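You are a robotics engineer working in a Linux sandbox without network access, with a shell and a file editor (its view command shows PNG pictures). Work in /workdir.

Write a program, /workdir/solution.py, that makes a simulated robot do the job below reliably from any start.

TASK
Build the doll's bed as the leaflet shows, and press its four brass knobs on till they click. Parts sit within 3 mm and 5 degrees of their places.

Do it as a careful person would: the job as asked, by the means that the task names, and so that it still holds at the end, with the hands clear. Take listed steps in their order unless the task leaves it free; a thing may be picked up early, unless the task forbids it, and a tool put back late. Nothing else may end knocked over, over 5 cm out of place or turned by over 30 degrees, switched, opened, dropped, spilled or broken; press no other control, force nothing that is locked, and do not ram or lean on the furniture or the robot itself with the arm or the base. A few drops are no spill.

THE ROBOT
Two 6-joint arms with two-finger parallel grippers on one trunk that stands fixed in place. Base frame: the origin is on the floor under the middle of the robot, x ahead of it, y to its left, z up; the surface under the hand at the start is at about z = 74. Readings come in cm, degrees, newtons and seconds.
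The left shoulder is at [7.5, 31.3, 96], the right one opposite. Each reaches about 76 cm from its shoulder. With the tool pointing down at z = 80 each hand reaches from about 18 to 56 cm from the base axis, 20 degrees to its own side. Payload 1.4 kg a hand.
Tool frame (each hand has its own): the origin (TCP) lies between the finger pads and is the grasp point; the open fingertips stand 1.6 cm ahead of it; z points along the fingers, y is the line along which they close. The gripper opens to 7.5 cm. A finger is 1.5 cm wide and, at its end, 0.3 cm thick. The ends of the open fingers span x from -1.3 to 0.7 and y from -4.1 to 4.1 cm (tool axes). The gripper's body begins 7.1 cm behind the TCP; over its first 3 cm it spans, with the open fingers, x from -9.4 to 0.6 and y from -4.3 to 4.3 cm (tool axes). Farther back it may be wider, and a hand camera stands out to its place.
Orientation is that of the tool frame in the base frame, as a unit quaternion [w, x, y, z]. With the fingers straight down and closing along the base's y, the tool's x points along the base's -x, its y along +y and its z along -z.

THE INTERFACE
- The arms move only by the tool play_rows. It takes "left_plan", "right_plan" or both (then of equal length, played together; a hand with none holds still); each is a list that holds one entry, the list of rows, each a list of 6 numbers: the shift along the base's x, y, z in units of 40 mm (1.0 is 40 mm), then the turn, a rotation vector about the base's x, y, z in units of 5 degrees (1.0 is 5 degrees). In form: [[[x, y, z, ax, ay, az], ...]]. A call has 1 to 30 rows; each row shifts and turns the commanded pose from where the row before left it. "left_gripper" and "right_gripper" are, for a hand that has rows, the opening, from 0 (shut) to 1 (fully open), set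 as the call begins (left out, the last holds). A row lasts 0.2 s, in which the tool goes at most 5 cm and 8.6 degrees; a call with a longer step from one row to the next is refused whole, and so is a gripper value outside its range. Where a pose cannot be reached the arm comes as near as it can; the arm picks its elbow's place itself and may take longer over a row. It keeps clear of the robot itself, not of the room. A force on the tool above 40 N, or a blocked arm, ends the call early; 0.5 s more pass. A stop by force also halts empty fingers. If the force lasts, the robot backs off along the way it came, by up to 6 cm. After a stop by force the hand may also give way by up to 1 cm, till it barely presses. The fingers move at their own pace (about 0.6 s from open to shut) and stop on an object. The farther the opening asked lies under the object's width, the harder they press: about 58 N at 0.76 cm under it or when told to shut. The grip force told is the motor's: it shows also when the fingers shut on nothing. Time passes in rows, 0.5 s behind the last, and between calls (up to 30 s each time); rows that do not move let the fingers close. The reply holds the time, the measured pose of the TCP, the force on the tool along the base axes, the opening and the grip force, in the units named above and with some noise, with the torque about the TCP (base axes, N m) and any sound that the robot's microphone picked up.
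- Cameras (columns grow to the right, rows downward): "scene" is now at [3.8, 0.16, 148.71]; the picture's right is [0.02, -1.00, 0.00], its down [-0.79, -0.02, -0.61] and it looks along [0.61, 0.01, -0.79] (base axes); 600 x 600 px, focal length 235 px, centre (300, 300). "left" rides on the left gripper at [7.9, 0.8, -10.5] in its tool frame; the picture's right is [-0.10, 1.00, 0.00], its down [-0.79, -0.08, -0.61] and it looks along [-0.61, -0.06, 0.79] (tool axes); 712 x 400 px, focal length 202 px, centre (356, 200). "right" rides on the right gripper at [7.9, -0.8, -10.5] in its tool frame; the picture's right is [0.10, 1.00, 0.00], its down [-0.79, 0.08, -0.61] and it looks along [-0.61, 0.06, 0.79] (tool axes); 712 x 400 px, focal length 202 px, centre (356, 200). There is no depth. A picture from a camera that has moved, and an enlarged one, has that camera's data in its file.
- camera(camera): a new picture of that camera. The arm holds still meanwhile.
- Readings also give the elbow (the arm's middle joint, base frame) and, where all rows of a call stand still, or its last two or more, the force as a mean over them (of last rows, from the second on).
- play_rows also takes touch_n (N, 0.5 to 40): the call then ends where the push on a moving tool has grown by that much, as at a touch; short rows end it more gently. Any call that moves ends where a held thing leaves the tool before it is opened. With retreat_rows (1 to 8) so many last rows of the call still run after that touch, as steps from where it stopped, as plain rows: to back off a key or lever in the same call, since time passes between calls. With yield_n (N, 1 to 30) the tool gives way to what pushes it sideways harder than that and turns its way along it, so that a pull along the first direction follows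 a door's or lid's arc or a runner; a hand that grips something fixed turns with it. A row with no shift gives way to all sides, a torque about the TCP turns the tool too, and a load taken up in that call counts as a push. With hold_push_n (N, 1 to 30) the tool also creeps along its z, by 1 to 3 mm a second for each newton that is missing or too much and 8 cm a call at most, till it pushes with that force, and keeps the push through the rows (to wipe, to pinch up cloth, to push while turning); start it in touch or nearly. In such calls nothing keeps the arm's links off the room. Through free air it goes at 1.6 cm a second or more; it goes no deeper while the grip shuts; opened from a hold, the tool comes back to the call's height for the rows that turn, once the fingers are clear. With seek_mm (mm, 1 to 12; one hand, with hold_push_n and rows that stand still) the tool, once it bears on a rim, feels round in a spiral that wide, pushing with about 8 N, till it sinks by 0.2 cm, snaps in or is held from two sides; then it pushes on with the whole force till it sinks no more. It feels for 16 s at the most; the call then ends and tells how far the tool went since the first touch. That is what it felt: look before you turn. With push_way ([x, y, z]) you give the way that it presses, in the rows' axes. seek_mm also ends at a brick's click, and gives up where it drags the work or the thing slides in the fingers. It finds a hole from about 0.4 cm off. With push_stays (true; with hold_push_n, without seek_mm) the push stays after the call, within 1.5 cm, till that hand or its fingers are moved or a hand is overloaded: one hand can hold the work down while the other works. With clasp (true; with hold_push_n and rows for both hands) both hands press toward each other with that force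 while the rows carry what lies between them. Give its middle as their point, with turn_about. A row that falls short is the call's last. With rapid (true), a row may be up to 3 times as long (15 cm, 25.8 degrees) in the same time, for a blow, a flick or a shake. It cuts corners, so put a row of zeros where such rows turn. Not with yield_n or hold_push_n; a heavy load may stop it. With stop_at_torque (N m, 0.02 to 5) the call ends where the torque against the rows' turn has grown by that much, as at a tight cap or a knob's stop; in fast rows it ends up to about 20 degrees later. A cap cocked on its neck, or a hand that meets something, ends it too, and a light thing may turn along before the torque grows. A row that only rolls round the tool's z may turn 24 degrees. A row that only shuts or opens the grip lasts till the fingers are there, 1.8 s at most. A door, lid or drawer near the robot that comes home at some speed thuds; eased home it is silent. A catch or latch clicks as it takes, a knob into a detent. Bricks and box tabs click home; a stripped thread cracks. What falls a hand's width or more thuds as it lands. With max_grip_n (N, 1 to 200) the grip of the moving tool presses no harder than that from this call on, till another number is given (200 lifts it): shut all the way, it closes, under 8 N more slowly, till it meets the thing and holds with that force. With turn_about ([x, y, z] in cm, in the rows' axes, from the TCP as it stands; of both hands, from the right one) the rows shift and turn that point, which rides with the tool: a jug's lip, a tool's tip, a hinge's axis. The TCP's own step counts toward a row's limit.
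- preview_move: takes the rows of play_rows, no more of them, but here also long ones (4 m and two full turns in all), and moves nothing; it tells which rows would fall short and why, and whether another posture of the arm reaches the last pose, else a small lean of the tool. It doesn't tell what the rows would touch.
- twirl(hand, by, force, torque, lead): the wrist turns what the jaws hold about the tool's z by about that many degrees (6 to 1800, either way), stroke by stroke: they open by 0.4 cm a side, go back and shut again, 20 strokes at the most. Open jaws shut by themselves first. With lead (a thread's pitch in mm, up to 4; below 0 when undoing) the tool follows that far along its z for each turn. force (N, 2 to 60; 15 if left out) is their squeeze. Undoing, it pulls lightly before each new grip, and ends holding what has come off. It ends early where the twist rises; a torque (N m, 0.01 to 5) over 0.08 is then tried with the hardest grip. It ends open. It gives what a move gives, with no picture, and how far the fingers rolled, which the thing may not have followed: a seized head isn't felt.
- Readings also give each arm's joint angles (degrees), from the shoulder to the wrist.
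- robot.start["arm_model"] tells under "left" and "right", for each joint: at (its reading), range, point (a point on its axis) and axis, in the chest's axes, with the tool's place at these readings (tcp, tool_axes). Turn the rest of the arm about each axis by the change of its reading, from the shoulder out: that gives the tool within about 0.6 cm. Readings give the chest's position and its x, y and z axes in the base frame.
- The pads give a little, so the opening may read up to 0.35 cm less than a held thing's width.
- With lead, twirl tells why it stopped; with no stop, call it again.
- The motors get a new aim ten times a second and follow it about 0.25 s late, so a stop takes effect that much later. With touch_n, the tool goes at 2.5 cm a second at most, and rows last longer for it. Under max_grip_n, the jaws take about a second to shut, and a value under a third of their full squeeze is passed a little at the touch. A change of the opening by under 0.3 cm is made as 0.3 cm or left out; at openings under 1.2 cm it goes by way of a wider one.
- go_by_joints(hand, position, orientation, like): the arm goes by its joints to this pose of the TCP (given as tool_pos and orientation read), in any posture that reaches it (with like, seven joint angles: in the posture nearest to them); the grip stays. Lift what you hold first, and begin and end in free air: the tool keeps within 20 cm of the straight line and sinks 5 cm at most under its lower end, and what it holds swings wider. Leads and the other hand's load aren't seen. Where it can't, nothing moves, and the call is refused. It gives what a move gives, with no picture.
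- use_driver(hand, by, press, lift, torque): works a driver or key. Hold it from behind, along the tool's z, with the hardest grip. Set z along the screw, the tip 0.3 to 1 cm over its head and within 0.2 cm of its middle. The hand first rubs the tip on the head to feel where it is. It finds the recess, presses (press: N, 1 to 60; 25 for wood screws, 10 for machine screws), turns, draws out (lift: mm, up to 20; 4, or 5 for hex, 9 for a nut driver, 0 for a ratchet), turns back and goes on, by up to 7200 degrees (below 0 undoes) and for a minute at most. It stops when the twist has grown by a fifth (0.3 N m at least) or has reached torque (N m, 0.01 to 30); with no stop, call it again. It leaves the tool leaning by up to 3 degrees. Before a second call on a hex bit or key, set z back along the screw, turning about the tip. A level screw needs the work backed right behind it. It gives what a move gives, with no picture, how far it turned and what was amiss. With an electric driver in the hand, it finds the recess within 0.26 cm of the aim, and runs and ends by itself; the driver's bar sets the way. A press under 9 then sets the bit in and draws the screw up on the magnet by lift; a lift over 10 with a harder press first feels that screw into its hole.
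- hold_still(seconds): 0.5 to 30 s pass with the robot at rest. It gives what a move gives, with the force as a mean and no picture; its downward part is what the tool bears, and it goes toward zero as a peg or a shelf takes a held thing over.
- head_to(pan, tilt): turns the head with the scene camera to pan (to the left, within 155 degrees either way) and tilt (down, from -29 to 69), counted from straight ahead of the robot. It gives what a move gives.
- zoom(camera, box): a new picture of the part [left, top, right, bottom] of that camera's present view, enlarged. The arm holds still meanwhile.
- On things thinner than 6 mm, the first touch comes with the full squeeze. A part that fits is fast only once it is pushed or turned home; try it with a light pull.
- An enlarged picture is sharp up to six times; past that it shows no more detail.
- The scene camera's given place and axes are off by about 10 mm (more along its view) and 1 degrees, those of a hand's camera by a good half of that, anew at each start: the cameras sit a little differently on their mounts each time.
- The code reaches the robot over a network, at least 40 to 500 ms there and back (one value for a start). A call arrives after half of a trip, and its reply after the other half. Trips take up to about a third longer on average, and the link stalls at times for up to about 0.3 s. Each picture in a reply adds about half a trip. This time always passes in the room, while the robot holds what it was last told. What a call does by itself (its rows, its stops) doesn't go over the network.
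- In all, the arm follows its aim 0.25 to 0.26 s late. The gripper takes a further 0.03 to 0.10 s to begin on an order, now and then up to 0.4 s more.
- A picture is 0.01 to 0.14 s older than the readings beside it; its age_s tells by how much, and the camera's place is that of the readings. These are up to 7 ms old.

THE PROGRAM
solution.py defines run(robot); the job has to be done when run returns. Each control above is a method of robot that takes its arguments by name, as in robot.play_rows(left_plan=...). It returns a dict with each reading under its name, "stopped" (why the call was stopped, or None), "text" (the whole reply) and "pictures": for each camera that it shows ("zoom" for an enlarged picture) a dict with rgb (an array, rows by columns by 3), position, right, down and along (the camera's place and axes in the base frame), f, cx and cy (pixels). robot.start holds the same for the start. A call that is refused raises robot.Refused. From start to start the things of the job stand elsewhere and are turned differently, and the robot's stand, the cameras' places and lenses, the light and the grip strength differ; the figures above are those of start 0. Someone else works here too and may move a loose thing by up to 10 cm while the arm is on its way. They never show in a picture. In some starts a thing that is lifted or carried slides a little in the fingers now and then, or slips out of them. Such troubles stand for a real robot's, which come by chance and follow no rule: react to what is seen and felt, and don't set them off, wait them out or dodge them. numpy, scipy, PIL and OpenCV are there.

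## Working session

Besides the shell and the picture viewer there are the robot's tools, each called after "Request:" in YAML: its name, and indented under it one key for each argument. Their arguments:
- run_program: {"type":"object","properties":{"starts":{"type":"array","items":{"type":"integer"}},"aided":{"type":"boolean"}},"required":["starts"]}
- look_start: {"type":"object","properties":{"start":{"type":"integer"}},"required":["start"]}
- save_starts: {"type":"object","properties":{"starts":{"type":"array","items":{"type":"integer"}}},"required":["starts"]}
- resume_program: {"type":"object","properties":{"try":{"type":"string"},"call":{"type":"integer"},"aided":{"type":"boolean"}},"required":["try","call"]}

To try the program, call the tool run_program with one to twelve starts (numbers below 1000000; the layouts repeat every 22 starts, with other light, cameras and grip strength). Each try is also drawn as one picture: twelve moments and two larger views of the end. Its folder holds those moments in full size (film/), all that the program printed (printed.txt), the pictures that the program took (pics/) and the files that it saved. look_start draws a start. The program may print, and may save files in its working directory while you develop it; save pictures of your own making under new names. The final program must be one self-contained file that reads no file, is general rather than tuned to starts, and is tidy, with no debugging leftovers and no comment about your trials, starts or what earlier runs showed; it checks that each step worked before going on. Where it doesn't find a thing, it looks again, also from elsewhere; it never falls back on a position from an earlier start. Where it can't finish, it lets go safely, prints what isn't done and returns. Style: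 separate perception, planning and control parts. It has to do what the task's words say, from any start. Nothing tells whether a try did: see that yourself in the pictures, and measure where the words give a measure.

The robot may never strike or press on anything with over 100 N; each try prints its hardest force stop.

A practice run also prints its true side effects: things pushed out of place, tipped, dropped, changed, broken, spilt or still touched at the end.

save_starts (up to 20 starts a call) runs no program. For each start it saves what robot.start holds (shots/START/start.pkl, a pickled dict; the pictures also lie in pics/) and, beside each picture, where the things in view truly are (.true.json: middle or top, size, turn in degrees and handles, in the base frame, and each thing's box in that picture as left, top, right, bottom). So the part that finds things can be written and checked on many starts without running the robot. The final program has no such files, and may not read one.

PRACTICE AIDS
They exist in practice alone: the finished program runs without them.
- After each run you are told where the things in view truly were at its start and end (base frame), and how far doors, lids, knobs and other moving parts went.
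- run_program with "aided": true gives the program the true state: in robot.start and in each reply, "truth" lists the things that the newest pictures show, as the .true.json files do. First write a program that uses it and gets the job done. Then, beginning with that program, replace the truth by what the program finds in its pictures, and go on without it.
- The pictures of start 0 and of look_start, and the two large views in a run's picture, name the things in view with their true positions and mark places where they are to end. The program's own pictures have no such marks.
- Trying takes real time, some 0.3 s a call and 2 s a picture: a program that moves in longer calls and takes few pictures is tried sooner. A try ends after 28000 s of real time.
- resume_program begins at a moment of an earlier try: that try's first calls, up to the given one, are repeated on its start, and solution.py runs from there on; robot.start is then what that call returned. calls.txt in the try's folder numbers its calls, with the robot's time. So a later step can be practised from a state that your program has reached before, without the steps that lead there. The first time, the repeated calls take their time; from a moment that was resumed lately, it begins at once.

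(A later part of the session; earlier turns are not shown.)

```bash
cd /workdir && cat src/g_plan.py
```

```text
# ======================================================================================
# Planning: reach, clearance, routes and the order of moves
# ======================================================================================

class Carry:
    """One pick and put: the tool's pose at the pick, and the part's pose when let go."""

    def __init__(self, part, arm, grasp, pick, release, cost):
        self.part, self.arm, self.grasp, self.pick, self.release = part, arm, grasp, pick, release
        self.cost, self.settled = cost, None


def cheapest(carries):
    return min((carry for carry in carries if carry), key=lambda carry: carry.cost, default=None)


def gap_between(part, bodies):
    balls = part.solid.balls
    return (box_gaps(part.pose(balls[:, :3]), bodies) - balls[:, 3]).min()


def stacked(poses):
    return np.array([pose.p for pose in poses]), np.array([pose.R for pose in poses])


def chained(a, b):
    """Each pose of one stack chained with each of another."""
    return (a[0][..., None, :] + np.einsum("...ij,nj->...ni", a[1], b[0]), a[1][..., None, :, :] @ b[1])


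class Planner:
    LIFT, LOW_LIFT, FALL = 5.0, 2.8, 0.2
    PLAY = 0.55
    LOW_MARGIN, HIGH_MARGIN = np.array([4, 4, 15, 4, 4, 4]), np.array([4, 4, 9, 4, 4, 4])
    TRANSIT_GAP = 2.2
    BEAM = screen((-6, 6, -10, 10, 0, 70))  # along the scene camera's line of sight
    HAND_ROOM = screen((-10, 12, -5, 5, -20, 2))

    def __init__(self, world):
        self.world = world
        behind = BOARD_HALF[0] + 2
        keep_out = screen((behind, 70, -25, 25, -1, 8), (behind + 2, 70, -25, 25, -1, 27),
                          (behind + 2, 70, -80, 80, -1, 4), (-60, 70, -100, -70, -1, 100))
        self.fixtures = [Frame(Pose(), world.board, keep_out),
                         Frame(Pose(), None, screen(*(np.transpose(b).ravel() for b in TRUNK_BOXES)))]
        self.slots, self.reserved, self.random = [], [], np.random.default_rng(0)
        self.caution = 1.0  # the share of the joints' margins that plans keep

    def obstacles(self, *without):
        return [thing for thing in self.world.things if thing not in without] + self.fixtures

    @contextlib.contextmanager
    def only(self, parts):
        """Plans as if there were no other parts than these."""
        everything, self.world.parts = self.world.parts, parts
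        yield
        self.world.parts = everything

    def last_slot(self, kind):
        return [slot for slot in self.slots if slot.kind == kind][-1]

    def ghosts(self, slots):
        """The parts that the bed still lacks, as bodies in their places."""
        return [Frame(slot.pose, None, SOLIDS[slot.kind]) for slot in slots if slot.part is None]

    def _gaps(self, centres, radii, obstacles, floor):
        """Least distance of each set of balls from the obstacles and from what they stand on."""
        flat = centres.reshape(-1, 3)
        low, high = flat.min(0), flat.max(0)
        near = [body for body in obstacles if norm(np.clip(middle := body.pose(body.solid.centre), low, high) - middle)
                < body.solid.radius + 10]
        gaps = box_gaps(centres, near)
        if floor:
            table = centres[..., 2] - self.world.board.pose.p[2] + BOARD_THICK
            gaps = np.minimum(gaps, np.minimum(table, box_gaps(centres, [self.world.board])) + 0.15)
        return (gaps - radii).min(-1)

    def clearance(self, arm, q, opening, obstacles, load=None, floor=True):
        """Least gap of the arm at these readings; its bulkier parts count as larger than they are."""
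        places, axes = arm.calibration.chain(q)
        hand = gripper_balls(opening)
        hand[:, 3] += 0.5 * (hand[:, 2] < -4.5)
        if load is not None:
            hand = np.vstack([hand, np.c_[load.local(load.solid.balls[:, :3]), load.solid.balls[:, 3]]])
        sets = [(places[-1], axes[-1], hand)] + [(places[k], axes[k], balls + (0, 0, 0, 1))
                                                 for k, balls in LINK_BALLS.items()]
        centres = np.concatenate([p[..., None, :] + balls[:, :3] @ np.swapaxes(R, -1, -2) for p, R, balls in sets], -2)
        return self._gaps(centres, np.concatenate([balls[:, 3] for *_, balls in sets]), obstacles, floor)

    def _strain(self, arm, q):
        room = np.minimum(q - arm.linkage.low - self.caution * self.LOW_MARGIN,
                          arm.linkage.high - self.caution * self.HIGH_MARGIN - q)
        room = np.nan_to_num(room, nan=-1).min(-1)
        return np.where(room > 0, ramp(room, 14, 0), np.inf)

    def rate(self, arm, p, R, opening, width, rise, obstacles=None):
        """Cost of coming down by `rise` to each tool pose and closing there; without obstacles, an estimate."""
        cost = np.full(p.shape[:-1], np.inf)
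        corners = box(-0.5, 0.6, -opening / 2, opening / 2, TIP_Z, TIP_Z)[::2]
        corners = np.vstack([corners, box(-9.8, 0.6, -4.9, 4.9, -5.4, -5.4)[::2], (12, 0, -10.5)])
        lowest = p[..., 2] + (R[..., 2, :] @ corners.T).min(-1)
        pick = (lowest > floor_at(self.world.board, p[..., 0], p[..., 1]) - 0.9 * (obstacles is not None)) & (R[..., 2, 2] < 0.3)
        p, R = p[pick], R[pick]
        qs = [arm.calibration.solve(p + EZ * rise * share, R) for share in (0, 1)]
        own = np.maximum(*(self._strain(arm, q) for q in qs))
        own += ramp(np.linalg.norm(p - arm.linkage.base, axis=1), 40, 70) + np.nan_to_num(ramp(qs[0][:, 2], 50, 37))
        within = np.isfinite(own)
        if obstacles is not None and within.any():
            low, high = (q[within] for q in qs)
            gap = self.clearance(arm, np.array([low, (2 * low + high) / 3, high]), opening, obstacles).min(0)
            gap = np.minimum(gap, self.clearance(arm, low, width, []))
            own[within] += np.where(gap > 0.2, 2 * ramp(gap, 0.55, 0.2), np.inf)
        cost[pick] = own
        return cost

    def options(self, arm, kind, grasps, poses, rise, obstacles=None, picking=False):
        """For each pose of a part and each grasp: the least cost, and the symmetry that gives it."""
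        turns, extra = zip(*symmetries(kind))
        p, R = chained(chained(stacked(poses), stacked(turns)),
                       stacked([grasp.approach if picking else grasp.local for grasp in grasps]))
        jaws = [((grasp.span if picking else grasp.width) + 2 * self.PLAY, grasp.width) for grasp in grasps]
        cost = np.zeros(p.shape[:-1])
        for jaw in set(jaws):
            same = np.all(np.equal(jaws, jaw), 1)
            cost[..., same] = self.rate(arm, p[:, :, same], R[:, :, same], *jaw, rise, obstacles)
        cost += np.array(extra)[:, None]
        return cost.min(1), cost.argmin(1)

    def picks(self, part, arm, grasps, obstacles, rise=LIFT):
        """The grasps that can take a part as it lies, each with its cost and tool pose, best first."""
        if not grasps:
            return []
        cost, turn = self.options(arm, part.kind, grasps, [part.pose], rise, obstacles, picking=True)
        turns = symmetries(part.kind)
        return sorted(((c + grasp.cost, grasp, part.pose @ turns[k][0] @ grasp.approach)
                       for c, k, grasp in zip(cost[0], turn[0], grasps) if np.isfinite(c)), key=first)

    def _carry(self, part, arm, picks, pose, rise, obstacles):
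        if not picks:
            return None
        put, turn = self.options(arm, part.kind, [grasp for _, grasp, _ in picks], [pose], rise, obstacles)
        k = np.argmin(total := put[0] + [cost for cost, _, _ in picks])
        release = pose @ symmetries(part.kind)[turn[0, k]][0]
        return Carry(part, arm, *picks[k][1:], release, total[k]) if np.isfinite(total[k]) else None

    @staticmethod
    def _grasps(part, rough):
        return (rough_grasps if rough else grasps_of)(part.kind, nearest_roll(part.kind, part.pose))

    def direct(self, part, slot, rough=False, ghosts=(), exact=True):
        """The cheapest way of taking a part to its slot in one grip, or None."""
        if rough and part.kind == "knob":
            return None
        grasps = self._grasps(part, rough)
        at_pick, at_put = (self.obstacles(*w) + list(ghosts) if exact else None for w in ((), (part,)))
        return cheapest(self._carry(part, arm, self.picks(part, arm, grasps, at_pick), slot.pose,
                                    HOVER[part.kind], at_put) for arm in self.world.arms)

    def handle(self, part, ghosts=()):
        """The best grasp on a part of the bed, to press it or to shift it; or None."""
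        grasps = pressing_grasps() if part.kind == "knob" else grasps_of(part.kind)
        return cheapest(Carry(part, arm, grasp, tool, part.pose, cost) for arm in self.world.arms for cost, grasp, tool
                        in self.picks(part, arm, grasps, self.obstacles() + list(ghosts), self.LOW_LIFT)[:1])

    def straddle(self, rail, slot):
        """The best stand for the fingers about a rail that has to be shunted to its seat; or None."""
        pose, obstacles = slot.upright(rail.pose), self.obstacles(rail)
        for grasps in shunting_grasps(slot.hitch(rail.pose)):
            tools, width, carries = [pose @ grasp.local for grasp in grasps], grasps[0].width, []
            for arm in self.world.arms:
                costs = self.rate(arm, *stacked(tools), width + 3.3, width, self.LOW_LIFT, obstacles)
                carries += [Carry(rail, arm, grasp, tool, rail.pose, cost + grasp.cost)
                            for grasp, tool, cost in zip(grasps, tools, costs) if np.isfinite(cost)]
            if carries:
                return cheapest(carries)
        return None

    def room_before(self, kind):
        """What the bed takes up on the felt by the time that parts of a kind have their turn."""
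        if family(kind) == "end" or kind == "rail" and self.slots[1].part is None:
            return self.ghosts(self.slots[:{"tall end": 0, "short end": 1, "rail": 2}[kind]])
        middle = self.slots[0].pose.toward(self.slots[1].pose, 0.5)
        return [Frame(middle, None, screen((-9.6, 9.6, -16.1, 16.1, 0, 7.5)))] + self.ghosts(self.slots[:2])

    def _spots(self, part, obstacles, count=300):
        """Free places on the felt, each as the pose of letting go, the pose after, and a cost."""
        random, board, solid = self.random, self.world.board.pose, part.solid
        roll = nearest_roll(part.kind, part.pose)
        if part.kind == "knob":
            rolls, count = ([(90, 90), (117, 90), (132, 90)], count) if roll > 90 else ([(90, 90)], count // 2)
        elif part.family == "end" or roll == 0:
            rolls = [(0, 0)]
        else:
            rolls = [(roll - 53 * np.sign(roll), roll - 90 * np.sign(roll)), (roll, roll)]
        tries = count * (60 if part.kind == "rail" else 15)
        shares = random.random((tries, 2)) ** (1.6, 1)
        middles = board(np.c_[2 - BOARD_HALF + shares * (2 * BOARD_HALF - (9, 4)), np.zeros(tries)])
        yaws = random.uniform(0, 360, tries)
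        lying = resting(part.kind, rot(EX, rolls[0][1]), 0, 0, 0)
        spread = lying(solid.balls[:, :3]) @ np.swapaxes(spin(2, yaws), 1, 2)
        borne = middles[:, None] + spread * (0.7 if part.kind in BARS else 1)
        inside = np.all(np.abs(board.inv(borne)[..., :2]) < BOARD_HALF - 2, (1, 2))
        gaps = np.zeros(tries)
        gaps[inside] = np.min([box_gaps((middles[:, None] + spread)[inside] + EZ * rise, obstacles) - solid.balls[:, 3]
                               for rise in (0, self.LIFT)], (0, 2))
        spots = []
        for angles in rolls:
            topples = angles[0] != angles[1]
            for k in np.flatnonzero(gaps > 1.8 + 1.2 * topples)[:count // len(rolls)]:
                release, after = (resting(part.kind, rot(EZ, yaws[k]) @ rot(EX, roll), *middles[k]) for roll in angles)
                spots.append((release.shifted(EZ * self.FALL * (1 + topples)), after, 1.5 * ramp(gaps[k], 6, 1.8)))
        return spots

    def park(self, part, slot, rough=False, for_long=False):
        """A carry to a free place from which the part goes best to its slot, or None."""
        arms, kind = self.world.arms, part.kind
        picks = [self.picks(part, arm, self._grasps(part, rough), self.obstacles()) for arm in arms]
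        bed = self.room_before(kind) + self.reserved if for_long else []
        spots = self._spots(part, self.obstacles(part) + bed) if any(picks) and part.family != "panel" else []
        if not spots:
            return None
        release, settled, crowding = zip(*spots)
        earlier = self.ghosts(self.slots[:self.slots.index(slot)])
        fixed = self.obstacles(*self.world.loose(), self.world.holder) + earlier
        seated = Part(kind, slot.pose)
        puts = [self.picks(seated, arm, grasps_of(kind), fixed, HOVER[kind]) for arm in arms]

        def legs(ends, poses):
            cost = np.full((len(arms), len(poses)), np.inf)
            for k, (arm, own) in enumerate(zip(arms, ends)):
                if own:
                    before, grasps, _ = zip(*own[:14])
                    cost[k] = (self.options(arm, kind, grasps, poses, self.LIFT)[0] + before).min(1)
            return cost

        there, onward = legs(picks, release), legs(puts, settled)
        away = np.array([[norm((pose.p - arm.linkage.base)[:2]) for pose in settled] for arm in arms])
        detour = (12 + away.max(0) / 20 + 10 * ramp(away.min(0), 44, 62)
                  + [abs(nearest_roll(kind, pose)) / 15 * (kind != "knob") for pose in settled])
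        hopeful, safe = (there.min(0) + ahead + crowding for ahead in (np.minimum(onward.min(0), detour), detour))
        best = None
        for k in dict.fromkeys([*np.argsort(hopeful)[:40], *np.argsort(safe)[:20]]):
            if hopeful[k] >= (best.cost - 0.7 if best else np.inf):
                continue
            a, b = there[:, k].argmin(), onward[:, k].argmin()
            carry = self._carry(part, arms[a], picks[a][:30], release[k], self.LIFT, self.obstacles(part))
            after = Part(kind, settled[k])
            if carry and not (for_long and self.in_the_way(after)):
                again = self.picks(after, arms[b], [grasp for _, grasp, _ in puts[b]],
                                   self.obstacles(part) + earlier + [after])
                ahead = {grasp: cost - grasp.cost for cost, grasp, _ in puts[b]}
                carry.settled = settled[k]
                carry.cost += min([detour[k]] + [cost + ahead[grasp] for cost, grasp, _ in again]) + crowding[k]
                best = cheapest((best, carry))
        return best

    def put_aside(self, part, arm, origin, taken_at):
        """A carry that takes a held part to a free place on the felt, or back to where it lay.

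        Where its grip allows neither, the tool goes back to where it took the part.
        """
        grasp, obstacles = Grasp(part.local.inv, arm.opening, 0), self.obstacles(part)
        aloft = 50 * (origin.p[2] > self.world.BOARD_LEVEL + 2.5 or part.family == "panel")
        spots = [((taken_at @ part.local).shifted(EZ * 2 * self.FALL), origin, 99),
                 (origin.shifted(EZ * self.FALL), origin, 1.5 + aloft)]
        spots += self._spots(part, obstacles + self.room_before(part.kind))
        cost, turn = self.options(arm, part.kind, [grasp], [spot[0] for spot in spots], self.LIFT, obstacles)
        k = np.argmin(cost[:, 0] + [spot[2] for spot in spots])
        carry = Carry(part, arm, grasp, None, spots[k][0] @ symmetries(part.kind)[turn[k, 0]][0], cost[k, 0])
        carry.settled = spots[k][1]
        return carry

    def next_carry(self, parts, slot, for_long=False):
        """The best next move toward filling a slot with one of these parts, or None."""
        best = None
        for parking, rough, extra in ((False, False, 0), (True, False, 2), (False, True, 2), (True, True, 5)):
            if best and best.cost < extra + 3 or for_long and not parking:
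                continue
            carry = cheapest(self.park(part, slot, rough, for_long) if parking else self.direct(part, slot, rough)
                             for part in parts)
            if carry:
                carry.cost += 2 * parking
            best = cheapest((best, carry))
        return best

    def hindrances(self, slot):
        """The other loose parts that keep the hands from those for a slot; the room that they take is reserved."""
        others = [part for part in self.world.loose() if part.kind != slot.kind and part.family != "panel"]
        with self.only([part for part in self.world.parts if part not in others]):
            carry = self.next_carry(self.world.loose(slot.kind), slot)
        if carry is None:
            return []
        tools = [carry.pick, carry.release @ carry.grasp.local]
        self.reserved = [Frame(tool, None, self.HAND_ROOM) for tool in tools]
        q, opening = carry.arm.calibration.solve(*stacked(tools)), carry.grasp.span + 2 * self.PLAY
        return [part for part in others if self.clearance(carry.arm, q, opening, [part], floor=False).min() < 0.5]

    def in_the_way(self, part):
        """Whether a loose part lies in the bed's room, or couldn't be taken later, or might roll off the table."""
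        if part.kind == "knob" and self.world.board.pose.inv(part.pose.p)[0] < 1 - BOARD_HALF[0]:
            return True
        room = self.room_before(part.kind)
        gap = gap_between(part, room)
        if part.family in ("panel", "holder") or gap > 12:
            return False
        if gap < (4 if part.family == "end" else 1.2):
            return True
        turn = self.slots.index(self.last_slot(part.kind)) - (part.kind == "rail" and self.slots[1].part is None)
        before = [Frame(slot.actual, None, SOLIDS[slot.kind]) for slot in self.slots[:turn]]
        fixed = self.obstacles(*self.world.parts)
        now, then = (min([9] + [pick[0] for arm in self.world.arms for pick in
                                self.picks(part, arm, self._grasps(part, False), fixed + bed)[:1]])
                     for bed in ([], before))
        return then > now + 3 or then == 9

    def choose_site(self):
        """Lays the bed along the board's near edge, where it takes the fewest moves and leaves some reach to spare."""
        edge = self.world.board.pose @ Pose(EX * (10.4 - BOARD_HALF[0]))
        sites = [bed_slots(edge @ Pose(EY * y)) for y in np.arange(-27.5, 28, 1.5)]

        @functools.cache
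        def cost(measure, k):
            self.slots = sites[k]
            return measure()

        ranked = sorted((cost(self._site_cost, k), k) for k in range(1, len(sites) - 1)
                        if max(abs(slot.pose.p[1]) for slot in sites[k][:2]) < 40)
        best = (np.inf, ranked[0][1])
        for moves, k in ranked:
            if moves < best[0] and moves + cost(self._reach_cost, k) < best[0]:
                reach = [cost(self._reach_cost, near) for near in (k, k - 1, k + 1)]
                best = min(best, (moves + 0.7 * reach[0] + 0.3 * max(reach), k))
        self.slots = sites[best[1]]
        self.world.bed.local = self.slots[0].pose.toward(self.slots[1].pose, 0.5)

    def _site_cost(self):
        cost = 0.0
        for thing in self.world.things:
            weight = {"rail": 8, "end": 0, "panel": 100, "holder": 100}.get(thing.family, 4)
            if weight:
                gap = gap_between(thing, self.room_before(thing.kind))
                cost += weight * ramp(gap, 3.0 if weight == 100 else 6.0, 1.2)
            if thing.family in ("end", "rail", "slat"):
                carry = self.direct(thing, self.last_slot(thing.kind), exact=False)
                cost += min(carry.cost if carry else np.inf, 6)
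        return cost

    def _reach_cost(self):
        """The cost of the steps that leave no choice: the far rail, the panels and the far knobs."""
        ends, rail = self.ghosts(self.slots[:2]), Part("rail", self.slots[2].pose)
        costs = [min([60] + [pick[0] for arm in self.world.arms for pick in
                             self.picks(rail, arm, grasps_of("rail"), ends + self.fixtures, HOVER["rail"])[:1]])]
        panels = self.world.loose("tall panel") + self.world.loose("short panel")
        for k, panel in enumerate(panels):
            with self.only(panels[k:]):
                carry = self.direct(panel, self.last_slot(panel.kind), ghosts=ends)
            costs.append(carry.cost if carry else 60)
        for slot in self.slots[11:13]:
            with self.only([]):
                carry = self.handle(Part("knob", slot.pose), ends)
            costs.append(2.2 * carry.cost if carry else 60)
        return sum(costs)

    def vantage(self, arm, pose, opening, load=None):
        """Joint angles at or near a tool pose, with room for the errors that only a look takes away."""
        offsets = np.mgrid[-3:3.1:1.5, -3:3.1:1.5, 0:4.1:2].reshape(3, -1).T
        offsets = offsets[np.argsort(np.linalg.norm(offsets, axis=1))]
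        q = arm.calibration.solve(pose.p + offsets * np.array([1, 0.5])[:, None, None], pose.R + 0 * offsets[..., None])
        within = np.all(arm.linkage.room(q) > 2, 0)
        if not within.any():
            return q[0, 0]
        gaps, midway = self.clearance(arm, q[:, within], opening, self.obstacles(load), load)
        merit = np.minimum(gaps, self.TRANSIT_GAP + 0.3) - 0.15 * np.linalg.norm(offsets[within], axis=1)
        merit -= 1.5 * ramp(q[0, within, 2], 40, 24)
        return q[0, within][np.argmax(merit - 5 * (midway < min(gaps[0], 1.0) - 0.1))]

    def _other_arm(self, arm):
        return [body for other in self.world.arms if other is not arm for body in other.bodies]

    def lookout(self, arm, slot):
        """Joint angles from which the idle arm's camera sees a joint from the side, or None."""
        focus = joint_points(slot.kind, slot.gate) + EZ * 0.3
        middle, side = focus.mean(0), np.sign(arm.linkage.base[1])
        bearing, height, away, roll, askance = (values.ravel() for values in np.meshgrid(
            side * np.arange(45, 151, 15), (15, 25, 35, 47), (30, 38, 48, 60), (-45, 0, 45), (-32, 0, 32)))
        R = spin(2, bearing + 180) @ spin(1, 90 + height) @ spin(2, roll)
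        ways, R = -R[..., 2], R @ spin(0, askance) @ rot(EY, 18)
        eyes = middle + ways * away[:, None]
        q = arm.calibration.solve(eyes - R @ arm.camera.local.p, R)
        sight = unit(self.world.scene.pose.p - middle)
        merit = np.linalg.norm(cross(ways, sight), axis=1) * np.minimum(1, 42 / away) - 0.15 * self._strain(arm, q)
        merit -= 0.05 * (askance != 0)
        if slot.kind in PANELS:  # seen squarely, a plate doesn't show how it is turned
            merit -= 0.36 * ramp(np.abs(ways @ slot.pose.R[:, 1]), 0.7, 1)
        q, eyes, merit = (values[np.isfinite(merit)] for values in (q, eyes, merit))
        if not len(q):
            return None
        working = self._other_arm(arm)
        screens = working + [part for part in self.world.parts
                             if part.slot and part.slot not in slot.supports]
        points, eyes = np.tile(focus, (len(q), 1)), np.repeat(eyes, len(focus), 0)
        hidden = np.any([body.solid.hides(body.pose.inv(points), body.pose.inv(eyes), 0.4) for body in screens], 0)
        merit -= 0.6 * hidden.reshape(len(q), -1).mean(1) + 0.0008 * np.abs(q - arm.q).max(1)
        lowered = [Frame(body.pose.shifted(-EZ * HOVER[slot.kind]), None, body.solid) for body in working]
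        beam = Frame(Pose(middle, swing(EZ, sight)), None, self.BEAM)
        rooms = [self.clearance(arm, q, arm.opening, bodies, floor=False)
                 for bodies in (self.obstacles(), working + lowered, [beam])]
        merit -= 0.2 * ramp(rooms[1], 9, 5) + 0.3 * ramp(rooms[2], 3, -2)
        clear = (rooms[0] > 3) & (rooms[1] > 5) & (rooms[2] > -2)
        return q[clear][np.argmax(merit[clear])] if clear.any() else None

    def passable(self, arm, path, load):
        """Whether the arm gets along joint waypoints without running into anything, however narrowly."""
        qs = np.vstack([np.linspace(a, b, 30) for a, b in zip([arm.q] + path, path)])
        return self.clearance(arm, qs, arm.opening, self.obstacles(load) + self._other_arm(arm), load).min() > -0.3

    def route(self, arm, goal, opening, load=None):
        """Joint waypoints from where the arm is to a goal, clear of everything; or None."""
        overhung = [body for body in self.fixtures[:1] if load is not None and gap_between(load, [body]) < 0.5]
        obstacles = [body for body in self.obstacles(load) if body not in overhung] + self._other_arm(arm)
        start = arm.q
        ends = self.clearance(arm, np.array([start, goal]), opening, obstacles, load)
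        tools = [arm.calibration.pose(q) for q in (start, goal)]

        def raised(q, tool):
            upward = [arm.calibration.solve(tool.p + EZ * rise, tool.R) for rise in (4, 9, 15, 22)]
            upward = [[node] for node in upward if arm.linkage.room(node) > 3]
            tipped = [nodes + [(nodes or [q])[0] - (0, angle, 0, 0, 0, 0)]
                      for nodes in [[]] + upward[:2] for angle in (12, 24, 36)]
            outward = [[q + (angle * np.sign(arm.linkage.base[1]), 0, 0, 0, 0, 0)] for angle in (15, 30)]
            return [[q] + nodes for nodes in [[]] + upward + tipped + outward]

        def shortfall(a, b):
            key = a.tobytes() + b.tobytes()
            if key not in checked:
                qs = np.linspace(a, b, int(np.abs(b - a).max() / 2) + 2)
                places = arm.calibration.chain(qs)[0][-1]
                needed = np.min([gap - 0.15 + 0.25 * np.maximum(np.linalg.norm(places - tool.p, axis=1) - 4, 0)
                                 for gap, tool in zip(ends, tools)], 0)
                checked[key] = np.max(np.minimum(needed, self.TRANSIT_GAP)
                                      - self.clearance(arm, qs, opening, obstacles, load))
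            return checked[key]

        checked, paths = {}, []
        for a, b in itertools.product(raised(start, tools[0]), raised(goal, tools[1])):
            paths += [a + b[::-1], a + [rest_joints(arm)] + b[::-1]]
        paths.sort(key=lambda path: np.sum(np.linalg.norm(np.diff(path, axis=0) * (1, 1, 1, .6, .5, .3), axis=1) + 5))
        for allowed in (0.0, 0.7):
            for path in paths:
                legs = sorted(zip(path, path[1:]), key=lambda leg: np.abs(leg[1] - leg[0]).max())
                if all(shortfall(a, b) <= allowed for a, b in legs):
                    return path[1:]
        return wander(start, goal, lambda a, b: arm.linkage.room(b) > 0.5 and shortfall(a, b) <= 0.3)


def wander(start, goal, passable):
    """Waypoints from a start to a goal, found by growing a tree of free legs from each; or None."""
    random, trees = np.random.default_rng(0), ([[start]], [[goal]])
    for count in range(500):
        own, other = trees[count % 2], trees[1 - count % 2]
        aim = random.normal(start + random.random() * (goal - start), 25)
        branch = min(own, key=lambda path: norm(path[-1] - aim))
        node = branch[-1] + unit(aim - branch[-1]) * random.uniform(5, 25)
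        if passable(branch[-1], node):
            own.append(branch + [node])
            facing = min(other, key=lambda path: norm(path[-1] - node))
            if passable(node, facing[-1]):
                path, route = (own[-1] + facing[::-1])[::-1 if count % 2 else 1], []
                while len(path) > 1:
                    path = path[max([1] + [k for k in range(2, len(path)) if passable(path[0], path[k])]):]
                    route.append(path[0])
                return route
    return None


def rest_joints(arm):
    """Drawn back and up, so that the scene camera sees the whole board."""
    return np.array([5 * np.sign(arm.linkage.base[1]), -35, 85, 75, 0, 0.0])
```

```bash
cd /workdir && head -c 6000 runs/049_start158/log.txt | cut -c1-400 | head -70
```

```text
   0    0.0 cwd /workdir/runs/049_start158
   1    0.9 anchor l [-0.09 -7.39 -0.58  0.19 -0.13 -0.08]
   2    4.1 mv l 11 d [ 46.68 -39.61   5.29 -11.41  -1.17  40.98] e [-0.19 -0.29 -0.2  -0.1   0.08 -0.11]
   3    5.0 anchor r [-0.04 -7.71  0.18 -0.21  0.01  0.01]
   4    7.9 mv r 10 d [-32.89 -38.11   2.8  -11.28   1.07 -26.97] e [ 0.3  -0.85 -0.21 -0.04  1.51  0.44]
   8    7.9 found ['tall end(55.93,2.96,74.90 y-1.3 t0.0)', 'short end(39.03,-21.71,74.90 y103.9 t0.0)', 'tall panel(47.26,-46.38,75.50 y178.8 t0.0)', 'short panel(47.36,-41.38,75.50 y-1.3 t0.0)', 'slat(36.45,2.10,74.90 y38.9 t0.0)', 'slat(36.92,32.12,74.90 y80.7 t0.0)', 'slat(42.50,30.70,74.90 y82.6 t0.0)', 'slat(55.68,25.51,74.90 y88.7 t0.0)', 'slat(63.47,25.21,74.90 y50.6 t0.0)', 'rail(47.50,10
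   9   18.4 mv l 12 d [-35.23  66.36 -30.15   9.39  -0.19  -0.35] e [-0.01  0.26 -0.64 -0.1  -1.41 -1.05]
  10   18.4 FIT#0 v1 q0.83 | tool 0.88,6.5  0.3s
  11   21.3 mv l 7 d [ 15.09 -12.75  29.49 -20.16  -1.65 -18.39] e [-0.14 -0.08 -0.16 -0.23 -0.05 -0.  ]
  12   21.3 FIT#1 v1 q0.87 | tool 0.28,0.3  0.2s
  13   24.8 mv l 11 d [ 20.51 -53.5    1.67  11.2    3.19  19.88] e [-0.22 -0.21 -0.34  0.47  0.62 -0.09]
  14   28.4 mv r 12 d [ 35.19  66.8  -30.07   9.27  -1.16  -0.03] e [ 0.05  0.11 -0.04  0.34 -1.08 -0.84]
  15   28.4 FIT#2 v1 q0.83 | tool 0.84,4.8  0.2s
  16   31.7 mv r 10 d [-38.11  -7.18  22.99 -15.36   0.6  -11.72] e [-0.06  0.08 -0.41 -0.18  0.21  0.  ]
  17   31.7 FIT#3 v1 q0.83 | tool 0.16,0.2  0.2s
  17   31.7 SITE (40.91,-12.21,74.90 y-1.3 t0.0)
  17   31.7  ---- fill tall end
  17   31.7   MOVE slat (36.43,2.18,74.90 y39.0 t0.0) -> park (36.31,-39.11,75.10 y39.1 t0.0) right cost 4.4 rough False lean 30
  18   42.1    mv r 17 d [ 55.54   6.14  30.68 -56.19   4.97  15.27] e [ 0.08  0.6  -0.54  0.61  0.31  0.24]
  19   42.1     FIT#4 v1 q0.81 | tool 0.35,0.4  0.1s
  20   42.1    inspect True slat (36.42,2.11,74.97 y38.8 t0.8) moved 0.10,1 
  20   42.1    room 4.80 1.40
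  21   44.9    mv r 6 d [-0.15  5.95  2.93 -9.68  0.32 -0.36] e [ 0.01  0.21 -0.22 -0.   -0.   -0.24]
  21   44.9    steer [ 0.2  0.  -0.5  0.1  0.  -0.   0.3  0.  -0.5]
  22   45.9    grip 0.00 -> 1.90
  23   47.9    mv r 5 d [-0.   -6.74 -2.74  9.46 -0.01  0.01] e [-0.05 -0.09 -0.21  0.35  0.01 -0.03]
  24   47.9    FIT#5 v1 q0.83 | slat 0.15,0.7 q0.90/46 (36.58,2.18,79.99 y38.8 t0.6) | tool 0.10,0.2  0.2s
  25   54.8    mv r 27 d [-70.26 -15.87  21.23   9.56 -30.21 -65.9 ] e [-0.02  0.46 -0.37  0.37 -0.14  0.05]
  26   54.8    FIT#6 v1 q0.83 | slat 0.01,0.6 q0.87/44 (36.10,-39.13,80.00 y38.9 t0.8) | tool 0.19,0.4  0.3s
  27   57.2    mv r 5 d [  0.22   8.15   3.85 -12.83   0.09   0.01] e [ 0.21 -0.13  0.22 -0.09  0.43 -0.  ]
  27   57.2    steer [-0.2 -0.2 -0.  -0.  -0.1  0.  -0.1 -0.2  0. ]
  27   57.2    room 3.55 0.80
  28   58.2    grip 3.55 -> 3.50
  29   60.2    mv r 5 d [ 0.   -8.56 -3.46 12.02 -0.02 -0.  ] e [ 0.02 -0.24 -0.05 -0.24  0.04  0.04]
  29   60.2  ---- fill tall end
  29   60.2   MOVE knob (30.45,-27.60,75.97 y-110.3 t92.9) -> park (32.33,-36.90,76.20 y176.9 t90.0) right cost 7.1 rough True lean 31
  31   72.1    mv r 39 d [ -0.55  -0.77  16.83  -1.03  -5.16 145.57] e [-0.35 -0.25 -0.07  0.55 -0.48 -0.32]
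  32   72.1     FIT#7 v1 q0.79 | tool 0.17,1.2  0.1s
  33   72.1     found ['knob(37.35,-25.94,76.00 y-83.2 t87.8)']
  33   72.1    inspect False knob (30.45,-27.60,75.97 y-110.3 t92.9) moved 0.00,0 
  33   72.1    SETBACK the knob isn't where it was
  33   72.1 ---- take_stock
  34   78.7  mv r 25 d [ 17.98 -47.88 -60.29  53.08  30.03 -82.18] e [-0.17 -0.79 -0.3   0.21 -0.33  0.1 ]
  34   78.7  SURVEY
  38   78.7   FIT#8 v1 q0.88 | bed 0.00,0.0  0.4s
  38   78.7  ---- fill tall end
  38   78.7   MOVE knob (28.19,-16.71,75.10 y171.7 t92.0) -> park (36.60,-50.13,76.20 y-171.7 t90.0) right cost 5.5 rough False lean 2
  39   86.9    mv r 24 d [ 45.09  53.16  42.53 -37.75   2.57 -46.56] e [ 0.06  0.16 -0.02  0.21  0.16  0.09]
  40   86.9     FIT#9 v1 q0.87 | tool 0.18,0.3  0.1s
  41   86.9    inspect True knob (28.18,-16.84,75.10 y172.7 t89.9) moved 0.13,2 
  41   86.9    room 3.10 0.30
  42   89.1    mv r 4 d [-2.86  3.11 -0.22 -4.51 -1.75 -3.86] e [-0.01 -0.47  0.39 -0.45  0.03  0.11]
  42   89.1    steer [ 0.1  0.2  0.4 -0.  -0.1  0.   0.1  0.2  0.5]
  43   90.9    mv r 4 d [ 0.03  3.57  0.65 -3.71 -0.02 -0.1 ] e [-0.02 -0.15 -0.13 -0.27  0.06  0.11]
  43   90.9    steer [0.8 1.3 0.4 0.2 0.3 0.  0.8 1.3 0.5]
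  44   92.1     mv r 1 d [0.   0.24 0.   0.38 0.   0.17] e [ 0.05 -0.23  0.01 -0.11  0.02 -0.15]
  44   92.1    steered 1 [0.4 0.6 0.5 0.1 0.1 0.  0.4 0.6 0.5]
  45   93.7    mv r 3 d [-0.02  2.71  0.71 -3.2  -0.07 -0.12] e [-0.05  0.02  0.15 -0.32  0.02  0.03]
  45   93.7    steer [-0.1  0.1 -0.3 -0.   0.  -0.  -0.1  0.1 -0.3]
  46   94.6    grip 0.00 -> 2.01
  47   96.6    mv r 5 d [-0.03 -8.55 -2.95 11.58 -0.01 -0.02] e [-0.05 -0.08  0.04 -0.21  0.   -0.  ]
  49  106.9    mv r 43 d [-73.39  17.79 -30.48  13.58   0.72 109.27] e [-0.1  -0.04 -0.21 -0.56  0.11  0.15]
  50  107.7    anchor r [-0.06 -0.03  0.03 -0.08 -0.04 -0.03]
  51  107.7    FIT#10 v1 q0.90 | knob 0.49,1.8 q0.89/98 (36.87,-50.60,80.87 y169.5 t90.0) | tool 0.13,0.3  0.2s
  52  110.0    mv r 5 d [ 0.37  4.6   4.36 -8.99 -0.03 -1.43] e [-0.06  0.    0.01 -0.23  0.06 -0.15]
  52  110.0    steer [ 0.2 -0.1 -0.1  0.1 -0.  -0.   0.2 -0.1 -0.1]
  52  110.0    room 4.16 0.93
  53  110.9    grip 4.16 -> 4.11
  54  112.9    mv r 5 d [ 0.   -5.69 -3.39  9.1   0.   -0.  ] e [ 0.05 -0.08 -0.01 -0.11 -0.03  0.02]
  54  112.9  ---- fill tall end
```

```bash
cd /workdir && cat src/i_hand.py
```

```text
# ======================================================================================
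# Control: what a hand does with a part
# ======================================================================================

JOINT_SETS = np.array(list(itertools.product((False, True), repeat=6))[1:])


def best_nudge(rows, miss):
    """The step of the fewest and steadiest joints that takes away a miss (in tolerances)."""
    def trial(used):
        own, step = rows[:, used], np.zeros(6)
        step[used] = np.linalg.solve(own.T @ own + 0.15 * np.eye(used.sum()), own.T @ miss)
        left = miss - rows @ step
        scatter = np.sum((own * Drive.SCATTER[used]) ** 2)
        return left @ left + scatter + 0.15 * step @ step + 100 * max(0, np.abs(left).max() - 0.7), step

    return min(map(trial, JOINT_SETS), key=first)[1]


class Hand:
    GATE, BITES, DROP = 0.4, (0.45, 0.62), 0.3
    IN_GRIP = freedom((0.35, 0.06, 0.35), (0.8, 4, 0.8))
    BALL_IN_GRIP = freedom((0.25, 0.06, 0.25), 6)
    PLATE_IN_GRIP = freedom((0.35, 0.06, 0.35), (1.2, 4, 1.2))
    PUSHES, SURGES, ROCKING = (15, 19, 22, 24.5, 27, 30), (35, 42), (0.6, 0.8)

    def __init__(self, world, planner, arm):
        self.world, self.planner, self.arm, self.drive = world, planner, arm, arm.drive
        self.load, self.grasp, self.origin, self.taken_at = None, None, None, None
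        self.trail = []

    # ---- moving -----------------------------------------------------------------------

    def _checked(self, stopped):
        """Takes in what a move did, and notices a lost part or a stop."""
        self.world.update()
        if self.load is not None and self.arm.opening < max(self.grasp.width - 0.45, 0.2):
            part = self.load
            if self.arm.opening > 0.3:
                self.grasp = Grasp(self.grasp.local, self.arm.opening + 0.05, 0)
                self.world.find_in_hand(part, self.arm)
                raise Setback(f"the {part.kind} shifted in the fingers")
            self.load = None
            if part.slot is None:
                self.world.forget(part)
            else:
                part.set_loose(level_with_slot(part))
            raise Setback(f"the {part.kind} left the fingers")
        if stopped:
            raise Setback(f"the arm stopped: {stopped}")

    def _joints_for(self, pose):
        """The joint angles for a tool pose, or for one close by if the arm can't quite reach it."""
        calibration, linkage = self.arm.calibration, self.arm.linkage
        q = np.clip(calibration.solve(pose.p, pose.R, nearest=True), linkage.low + 0.5, linkage.high - 0.5)
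        if calibration.pose(q).gap_to(pose)[0] > 0.8:
            raise Setback("a pose is out of reach")
        return q

    def _reaches(self, pose):
        return self.arm.linkage.room(self.arm.calibration.solve(pose.p, pose.R)) > 0.5

    def _take_route(self, goal, opening):
        """Goes round everything to these joint angles; returns whether there was a way."""
        widest = max(opening or 0, self.arm.opening)
        route = self.arm.linkage.room(goal) > 0.5 and self.planner.route(self.arm, goal, widest, self.load)
        if route:
            self.trail = route[::-1] + [self.arm.q]
            self._checked(self.drive.travel(route, opening))
        return bool(route)

    def travel(self, goal, opening=None):
        """Goes to these joint angles; out of a tight spot, it first goes back the way it came."""
        if self._take_route(goal, opening):
            return
        stuck = not self.planner.route(self.arm, rest_joints(self.arm), self.arm.opening, self.load)
        if not (stuck and self.trail and self.planner.passable(self.arm, self.trail, self.load)):
            raise Setback("no way is clear")
        trail, self.trail = self.trail, []
        self._checked(self.drive.travel(trail))
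        self.travel(goal, opening)

    def go_near(self, pose, opening=None):
        self.travel(self.planner.vantage(self.arm, pose, opening or self.arm.opening, self.load), opening)

    def glide(self, *poses, speed=1.1, opening=None):
        """Takes the tool along straight lines through these poses, by `speed` cm a row."""
        path = []
        for a, b in zip((self.arm.tool.pose, *poses), poses):
            shift, turn = a.gap_to(b)
            path += [self._joints_for(a.toward(b, share)) for share in eased(max(shift, turn / 4) / speed)]
        self._checked(self.drive.follow(path, opening))

    def rise(self, height):
        """Goes straight up, as far as the arm reaches."""
        tool = self.arm.tool.pose
        within = list(filter(self._reaches, (tool.shifted(EZ * height * share) for share in (1, 0.8, 0.6, 0.4))))
        if within:
            self.glide(within[0])

    def rest(self):
        if np.abs(self.arm.q - rest_joints(self.arm)).max() > 5:
            self.travel(rest_joints(self.arm))

    def face(self, slot):
        """Turns the hand's camera on a joint from the side; returns whether it could."""
        q = self.planner.lookout(self.arm, slot)
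        return q is not None and self._take_route(q, FULL_OPENING)

    def _motion(self, points):
        """How points that ride on the tool move for a degree of each joint."""
        J = self.arm.linkage.jacobian(self.arm.q + self.arm.calibration.error(self.arm.q))
        return J[:3].T + cross(J[3:].T[None], (points - self.arm.tool.pose.p)[:, None])

    def _miss(self, body, goal, keys, above=0.0):
        """How the joints move key points, and how far those are off, in tolerances.

        A body that is to wait `above` its goal has to be where the shoulder alone would take it there.
        """
        points = body.pose(keys[:, :3])
        motion, miss = self._motion(points), goal(keys[:, :3]) - points
        if above:
            slant = motion[:, 1] / motion[:, 1, 2:] - EZ
            miss = miss - slant * miss[:, 2:] + EZ * above
            motion = motion - slant[:, None] * motion[..., 2:]
        rows = np.swapaxes(motion @ goal.R / keys[:, None, 3:], 1, 2).reshape(-1, 6)
        return rows, (miss @ goal.R / keys[:, 3:]).ravel()

    def error(self, body, goal, keys, above=0.0):
        return np.abs(self._miss(body, goal, keys, above)[1]).max()

    def steer(self, body, goal, keys, above=0.0, slack=1.0, tries=8):
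        """Nudges the joints till a body is at its goal; returns how many nudges that took."""
        errors = []
        for count in range(tries):
            rows, miss = self._miss(body, goal, keys, above)
            errors.append(np.abs(miss).max() / slack)
            caught = count > 2 and min(errors[-3:]) > max(2.5, 0.8 * errors[-4])
            if caught or errors[-1] <= 1 + 0.04 * count:
                return count
            self._checked(self.drive.follow([self.arm.q + best_nudge(rows / slack, miss / slack)]))
        return tries

    def _drag(self, shift):
        """Shifts the tool against friction: its aim runs on till it has followed."""
        q, start, way, lead = self.arm.q, self.arm.tool.pose, unit(shift), 0.0
        step = self._joints_for(start.shifted(way)) - q
        ready = np.select([step > 0.4, step < -0.4], list(q + self.drive.leads(q)), self.drive.idle(q))
        for _ in range(14):
            left = (start.p + shift - self.arm.tool.pose.p) @ way
            if left < 0.05:
                break
            lead += min(left, 0.2)
            self._checked(self.drive.play([ready + lead * step] * 2))
        self._checked(self.drive.play([self.drive.idle(self.arm.q)]))

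    def _dip(self, body, level):
        """Takes a body's origin to a level by the shoulder alone, the steadiest way up or down."""
        sign = np.sign(level - body.pose.p[2])
        for count in range(4):
            way = level - body.pose.p[2]
            if way * sign < 0.12:
                break
            step = (way + sign * 0.2 * count) / self._motion(body.pose.p[None])[0, 1, 2]
            path = [self.arm.q + (0, step * share, 0, 0, 0, 0) for share in (0.5, 1)]
            self._checked(self.drive.follow(path, adapt=False))

    def _roomiest(self, poses, width, obstacles):
        """The opening that leaves the fingers most room about a part of this width, and that room."""
        q = np.array([self.arm.calibration.solve(pose.p, pose.R) for pose in poses])
        openings = width + np.array([0.9, 1.2, 1.6, 2.1, 2.8])
        heights = np.array([self.planner.clearance(self.arm, q[0], opening, []) for opening in openings])
        openings = openings[~(heights < min(0.4, heights[0] - 0.03))]
        gaps = [min(np.nan_to_num(self.planner.clearance(self.arm, q, opening, obstacles, floor=False)).min(),
                    (opening - width) / 2) for opening in openings]
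        return openings[np.argmax(gaps)], max(gaps)

    # ---- taking -----------------------------------------------------------------------

    def _approach(self, part, pick, span, lift):
        """Comes down till the open fingers stand about a part; returns False if they have no room or reach."""
        poses = [pick.shifted(EZ * lift * share) for share in (0, 0.3, 0.6)]
        if not all(map(self._reaches, poses)):
            return False
        board = [self.world.board] * self.world.off_felt(part)
        opening, room = self._roomiest(poses, span, self.planner.obstacles(part) + board)
        if room < 0.05:
            return False
        stages = [min(lift, 3.2), 1.4] if room < 0.7 else []
        self.glide(pick.shifted(EZ * (lift - 0.6)), pick.shifted(EZ * (stages + [0])[0]), opening=opening)
        for height, below in zip(stages, stages[1:] + [0]):
            self.steer(self.arm.tool, pick.shifted(EZ * height), FINGER_KEYS, slack=1.2, tries=3)
            self.glide(pick.shifted(EZ * below), speed=0.6)
        self.steer(self.arm.tool, pick, FINGER_KEYS, tries=6)
        if self.error(self.arm.tool, pick, FINGER_KEYS) > 2.5:
            self.rise(lift)
            raise Setback(f"something keeps the fingers from the {part.kind}")
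        if board and self.arm.tool.pose.p[2] > pick.p[2] + 0.15:
            self._dip(self.arm.tool, self.arm.tool.pose.p[2] + 0.2)
        return True

    def _close_on(self, part, grasp, pick):
        self._checked(self.drive.grip(0))
        if not (1 if grasp.rough else grasp.width - 0.4) < self.arm.opening < grasp.width + 0.35:
            self._checked(self.drive.grip(grasp.span + 1.2))
            self.rise(self.planner.LIFT)
            raise Setback(f"the fingers didn't get the {part.kind}")
        off = self.arm.tool.pose.twist_to(pick).reshape(2, 3) @ self.arm.tool.pose.R
        part.parent, part.local = self.arm.tool, Pose(off[0] * (1, 0, 1), rot_vec(off[1] * EY)) @ grasp.local.inv
        part.doubt = {"knob": self.BALL_IN_GRIP,
                      "panel": pivoted(self.PLATE_IN_GRIP, part.local.p)}.get(part.family, self.IN_GRIP)
        self.load, self.origin = part, part.pose if grasp.rough else pick @ grasp.local.inv
        self.grasp, self.taken_at = Grasp(grasp.local, min(grasp.width, self.arm.opening + 0.05), 0), self.arm.tool.pose

    def take(self, carry):
        """Picks a part up; returns False if a close look finds it lying otherwise than planned for."""
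        part, grasp, lift = carry.part, carry.grasp, self.planner.LIFT
        expected = part.pose
        self.go_near(carry.pick.shifted(EZ * lift), grasp.span + 2)
        if not self.world.inspect(part, self.arm):
            raise Setback(f"the {part.kind} isn't where it was")
        found = nearest_twin(part.kind, part.pose, expected)
        shift, turn = expected.gap_to(found)
        pick = found @ expected.inv @ carry.pick
        if shift > 2 or turn > 15 or not self._approach(part, pick, grasp.span, lift):
            return False
        self._close_on(part, grasp, pick)
        self.rise(lift)
        if part.kind in BARS:
            self._check_grip(self.world.fit([self.world.hand_view(self.arm)], {part: part.doubt}))
        return True

    def _check_grip(self, fit):
        if self.load.kind in BARS and self.world.slippage(self.load, fit) > 1.8:
            raise Setback(f"the {self.load.kind} is held too far from where it should be")

    def _stand_over(self, carry, opening):
        """Looks at a part of the bed from just above; returns the tool's pose for working on it."""
        part, expected = carry.part, carry.part.pose
        self.go_near(carry.pick.shifted(EZ * self.planner.LOW_LIFT), opening)
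        if self.world.study(self.arm, part.corners()).quality(part) < self.world.POOR + 0.2 * (part.kind == "knob"):
            if part.kind == "knob":
                self.world.forget(part)
            raise Setback(f"the {part.kind} isn't where it was put")
        if part.kind == "knob":
            return carry.pick.shifted(part.pose.p - expected.p)
        return nearest_twin(part.kind, part.pose, expected) @ expected.inv @ carry.pick

    def _reach_for(self, carry):
        """Brings the open fingers about a part of the bed; returns the tool's pose for it."""
        pick = self._stand_over(carry, carry.grasp.width + 2.4)
        if not self._approach(carry.part, pick, carry.grasp.width, self.planner.LOW_LIFT):
            raise Setback(f"the fingers can't get about the {carry.part.kind}")
        self.steer(self.arm.tool, pick, FINGER_KEYS, slack=0.6, tries=4)
        return pick

    # ---- putting ----------------------------------------------------------------------

    def _tool_for(self, pose, height=0.0):
        return nearest_twin(self.load.kind, pose, self.load.pose).shifted(EZ * height) @ self.load.local.inv

    def bring(self, pose, height):
        """Carries the held part to some height over a pose."""
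        tool = pose.shifted(EZ * height) @ self.load.local.inv
        shift, turn = self.arm.tool.pose.gap_to(tool)
        if norm((tool.p - self.arm.tool.pose.p)[:2]) < 1.5 and turn < 10:
            self.glide(tool)
        else:
            self.go_near(tool)

    def let_go(self, settled, height):
        """Opens the fingers and draws them up; the part is expected to come to rest at a pose."""
        part, tool = self.load, self.arm.tool.pose
        poses = [tool.shifted(EZ * height * share) for share in (0, 0.3, 0.6)]
        opening, _ = self._roomiest(poses, self.grasp.width, self.planner.obstacles(part))
        self.load = None
        part.set_loose(settled, 2.5)
        self._checked(self.drive.grip(opening))
        if abs(tool.R[2, 1]) > 0.4:  # the lower finger would take the part up again
            self.glide(tool.shifted(-1.6 * tool.R[:, 2]))
        self.rise(height)

    def set_down(self, carry):
        part, lift = self.load, self.planner.LIFT
        self.bring(carry.release, lift)
        self.world.look(self.arm, {part: part.doubt})
        goal = self._tool_for(carry.release)
        self.glide(goal.shifted(EZ * (lift - 1)), goal)
        self.steer(self.arm.tool, goal, FINGER_KEYS * (1, 1, 1, 2, 3, 1), tries=3)
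        self.let_go(carry.settled, lift)

    def _study(self, slot):
        """Looks closely at the held part and its joint."""
        part = self.load
        focus = np.vstack([joint_points(part.kind, pose) for pose in (slot.gate, part.pose)])
        for leeway in (1, 3):
            fit = self.world.study(self.arm, focus, {part: part.doubt * leeway})
            if min(fit.quality(body) for body in [part] + [s.part for s in slot.supports]) > self.world.POOR:
                self._check_grip(fit)
                return
        raise Setback(f"the {part.kind} or its joint isn't where it should show")

    def _gate(self, slot):
        return nearest_twin(slot.kind, slot.gate, self.load.pose)

    def _line_up(self, slot):
        """Brings the held part to wait just over its gate; returns whether a look finds it about there."""
        part, keys, errors = self.load, JOINT_KEYS[slot.kind], [np.inf]
        lift, above = (EZ * self.DROP, 0) if part.family == "end" else (0, self.GATE)
        for count in range(6):
            if self.steer(part, self._gate(slot).shifted(lift), keys, above):
                self._study(slot)
            errors.append(self.error(part, self._gate(slot).shifted(lift), keys, above))
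            if errors[-1] < 1.4 + 0.15 * count or errors[-1] > 0.8 * errors[-2] > 2.8:
                break
        return errors[-1] < 3.5

    def _enter(self, slot):
        """Lowers the held part a little way through its gate; returns whether it went in."""
        part = self.load
        for bite in self.BITES:
            self._dip(part, slot.gate.p[2] - bite)
            self._study(slot)
            gate = self._gate(slot)
            off = (joint_points(part.kind, part.pose) - joint_points(part.kind, gate)) @ gate.R
            if off[:, 2].max() < -0.22 and np.abs(off[:, :2]).max() < 0.45:
                return True
            if off[:, 2].max() > -0.08:
                break
        self._dip(part, gate.p[2] + self.GATE)
        self._study(slot)
        return False

    def _insert(self, slot):
        """Takes the held part from over its slot into its joint; returns whether it went."""
        part, clear = self.load, slot.top - slot.entry + 0.9
        self.drive.refresh()
        self._study(slot)
        self.glide(self._tool_for(slot.gate, clear + 1.0), self._tool_for(slot.gate, clear + 0.1))
        self._study(slot)
        self.steer(part, self._gate(slot), JOINT_KEYS[slot.kind], clear, slack=2.2, tries=4)
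        for _ in range(4):
            if not self._line_up(slot):
                return False
            if part.family == "end" or self._enter(slot):
                return True
        return False

    def _back_out(self, slot):
        """Lifts the held part clear of its joint; if the bed comes along, puts both back."""
        part, low = self.load, self.arm.tool.pose
        height = part.pose.p[2] - slot.pose.p[2]
        self.rise(max(slot.hover - height, 0.5))
        fit = self.world.study(self.arm, joint_points(part.kind, slot.gate), {part: part.doubt * 2})
        if height < slot.entry and any(fit.quality(support.part) < self.world.POOR for support in slot.supports):
            self.glide(low)
            self.let_go(part.pose, self.planner.LIFT)
            raise Setback(f"the {part.kind} stuck in its joint")

    def seat(self, slot):
        """Puts the held part in its slot and lets go, or else lifts it clear; returns which."""
        part, inside = self.load, False
        try:
            inside = self._insert(slot)
        finally:
            if self.load is not None and not inside:
                self._back_out(slot)
        if inside:
            height = part.pose.p[2] - slot.pose.p[2]
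            if part.family == "panel":
                for level in np.linspace(height, 0.6, int(height / 3) + 2)[1:]:
                    self.glide(self._tool_for(slot.pose, level), speed=0.6)
            self.let_go(nearest_twin(part.kind, slot.pose, part.pose), self.planner.LIFT - 1.5 * (part.kind == "knob"))
        return inside

    # ---- working on the bed -----------------------------------------------------------

    def shunt(self, carry, slot):
        """Shifts a rail on the ends' bars till it drops, or presses it down if it rides on nothing.

        The fingers stand off-centre about a tooth and close by steps; the rail falls away from under them.
        """
        rail, tool, axis = carry.part, self.arm.tool, np.argmax(np.abs(carry.pick.R[:, 1] @ slot.pose.R))
        pick = self._stand_over(carry, carry.grasp.width + (2.6 if axis else 1.8))
        hitch = slot.hitch(rail.pose, [axis])
        pick = pick.shifted(slot.shunt(rail.pose, hitch)) if hitch else pick
        self.glide(pick.shifted(EZ * 2.2), pick.shifted(EZ * 1.1))
        self.steer(tool, pick, FINGER_KEYS, above=0.9, slack=0.7, tries=5)
        if hitch:
            self._dip(tool, pick.p[2])
            for room in (1.4, 1.0, 0.6, 0.2, 0.7):
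                self._checked(self.drive.grip(carry.grasp.width + room))
        else:
            self._dip(tool, pick.p[2] - 0.3 - (rail.pose.p - slot.pose.p)[2])
        self.rise(self.planner.LIFT)

    def square(self, carry, slot):
        """Shifts the end in a slot sideways into line: lifts it there, or drags it by its panel."""
        part, end, before = carry.part, slot.part, carry.part.pose
        self._close_on(part, carry.grasp, self._reach_for(carry))
        part.place(nearest_twin(part.kind, part.pose, before), self.arm.tool)
        try:
            for _ in range(5):
                self._study(part.slot)
                if abs(skew(slot)) < 0.06:
                    break
                if part is end:
                    self.steer(end, slot.pose.shifted(EZ * self.DROP), JOINT_KEYS[end.kind], tries=4)
                else:
                    play = end.pose.inv(part.pose.p)[0]
                    self._drag(-skew(slot) * slot.pose.R[:, 0])
                    end.local = end.local @ Pose(EX * (end.pose.inv(part.pose.p)[0] - play))
        finally:
            if self.load is not None:
                self.let_go(level_with_slot(part), self.planner.LIFT)

    def press(self, carry, earlier):
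        """Takes a knob that stands on its peg from above and bears down on it till it clicks."""
        self._reach_for(carry)
        self._checked(self.drive.grip(0))
        held = self.arm.opening
        if abs(held - carry.grasp.width) < 0.4:
            self.drive.bear_down(self.PUSHES, self.SURGES, self.ROCKING[earlier % 2] * rot(EZ, 137 * earlier) @ EX)
        self._checked(self.drive.grip(carry.grasp.width + 2))
        self.rise(self.planner.LOW_LIFT + 1)
        if held < 1:
            self.world.forget(carry.part)
            raise Setback("the knob isn't on its peg")
```

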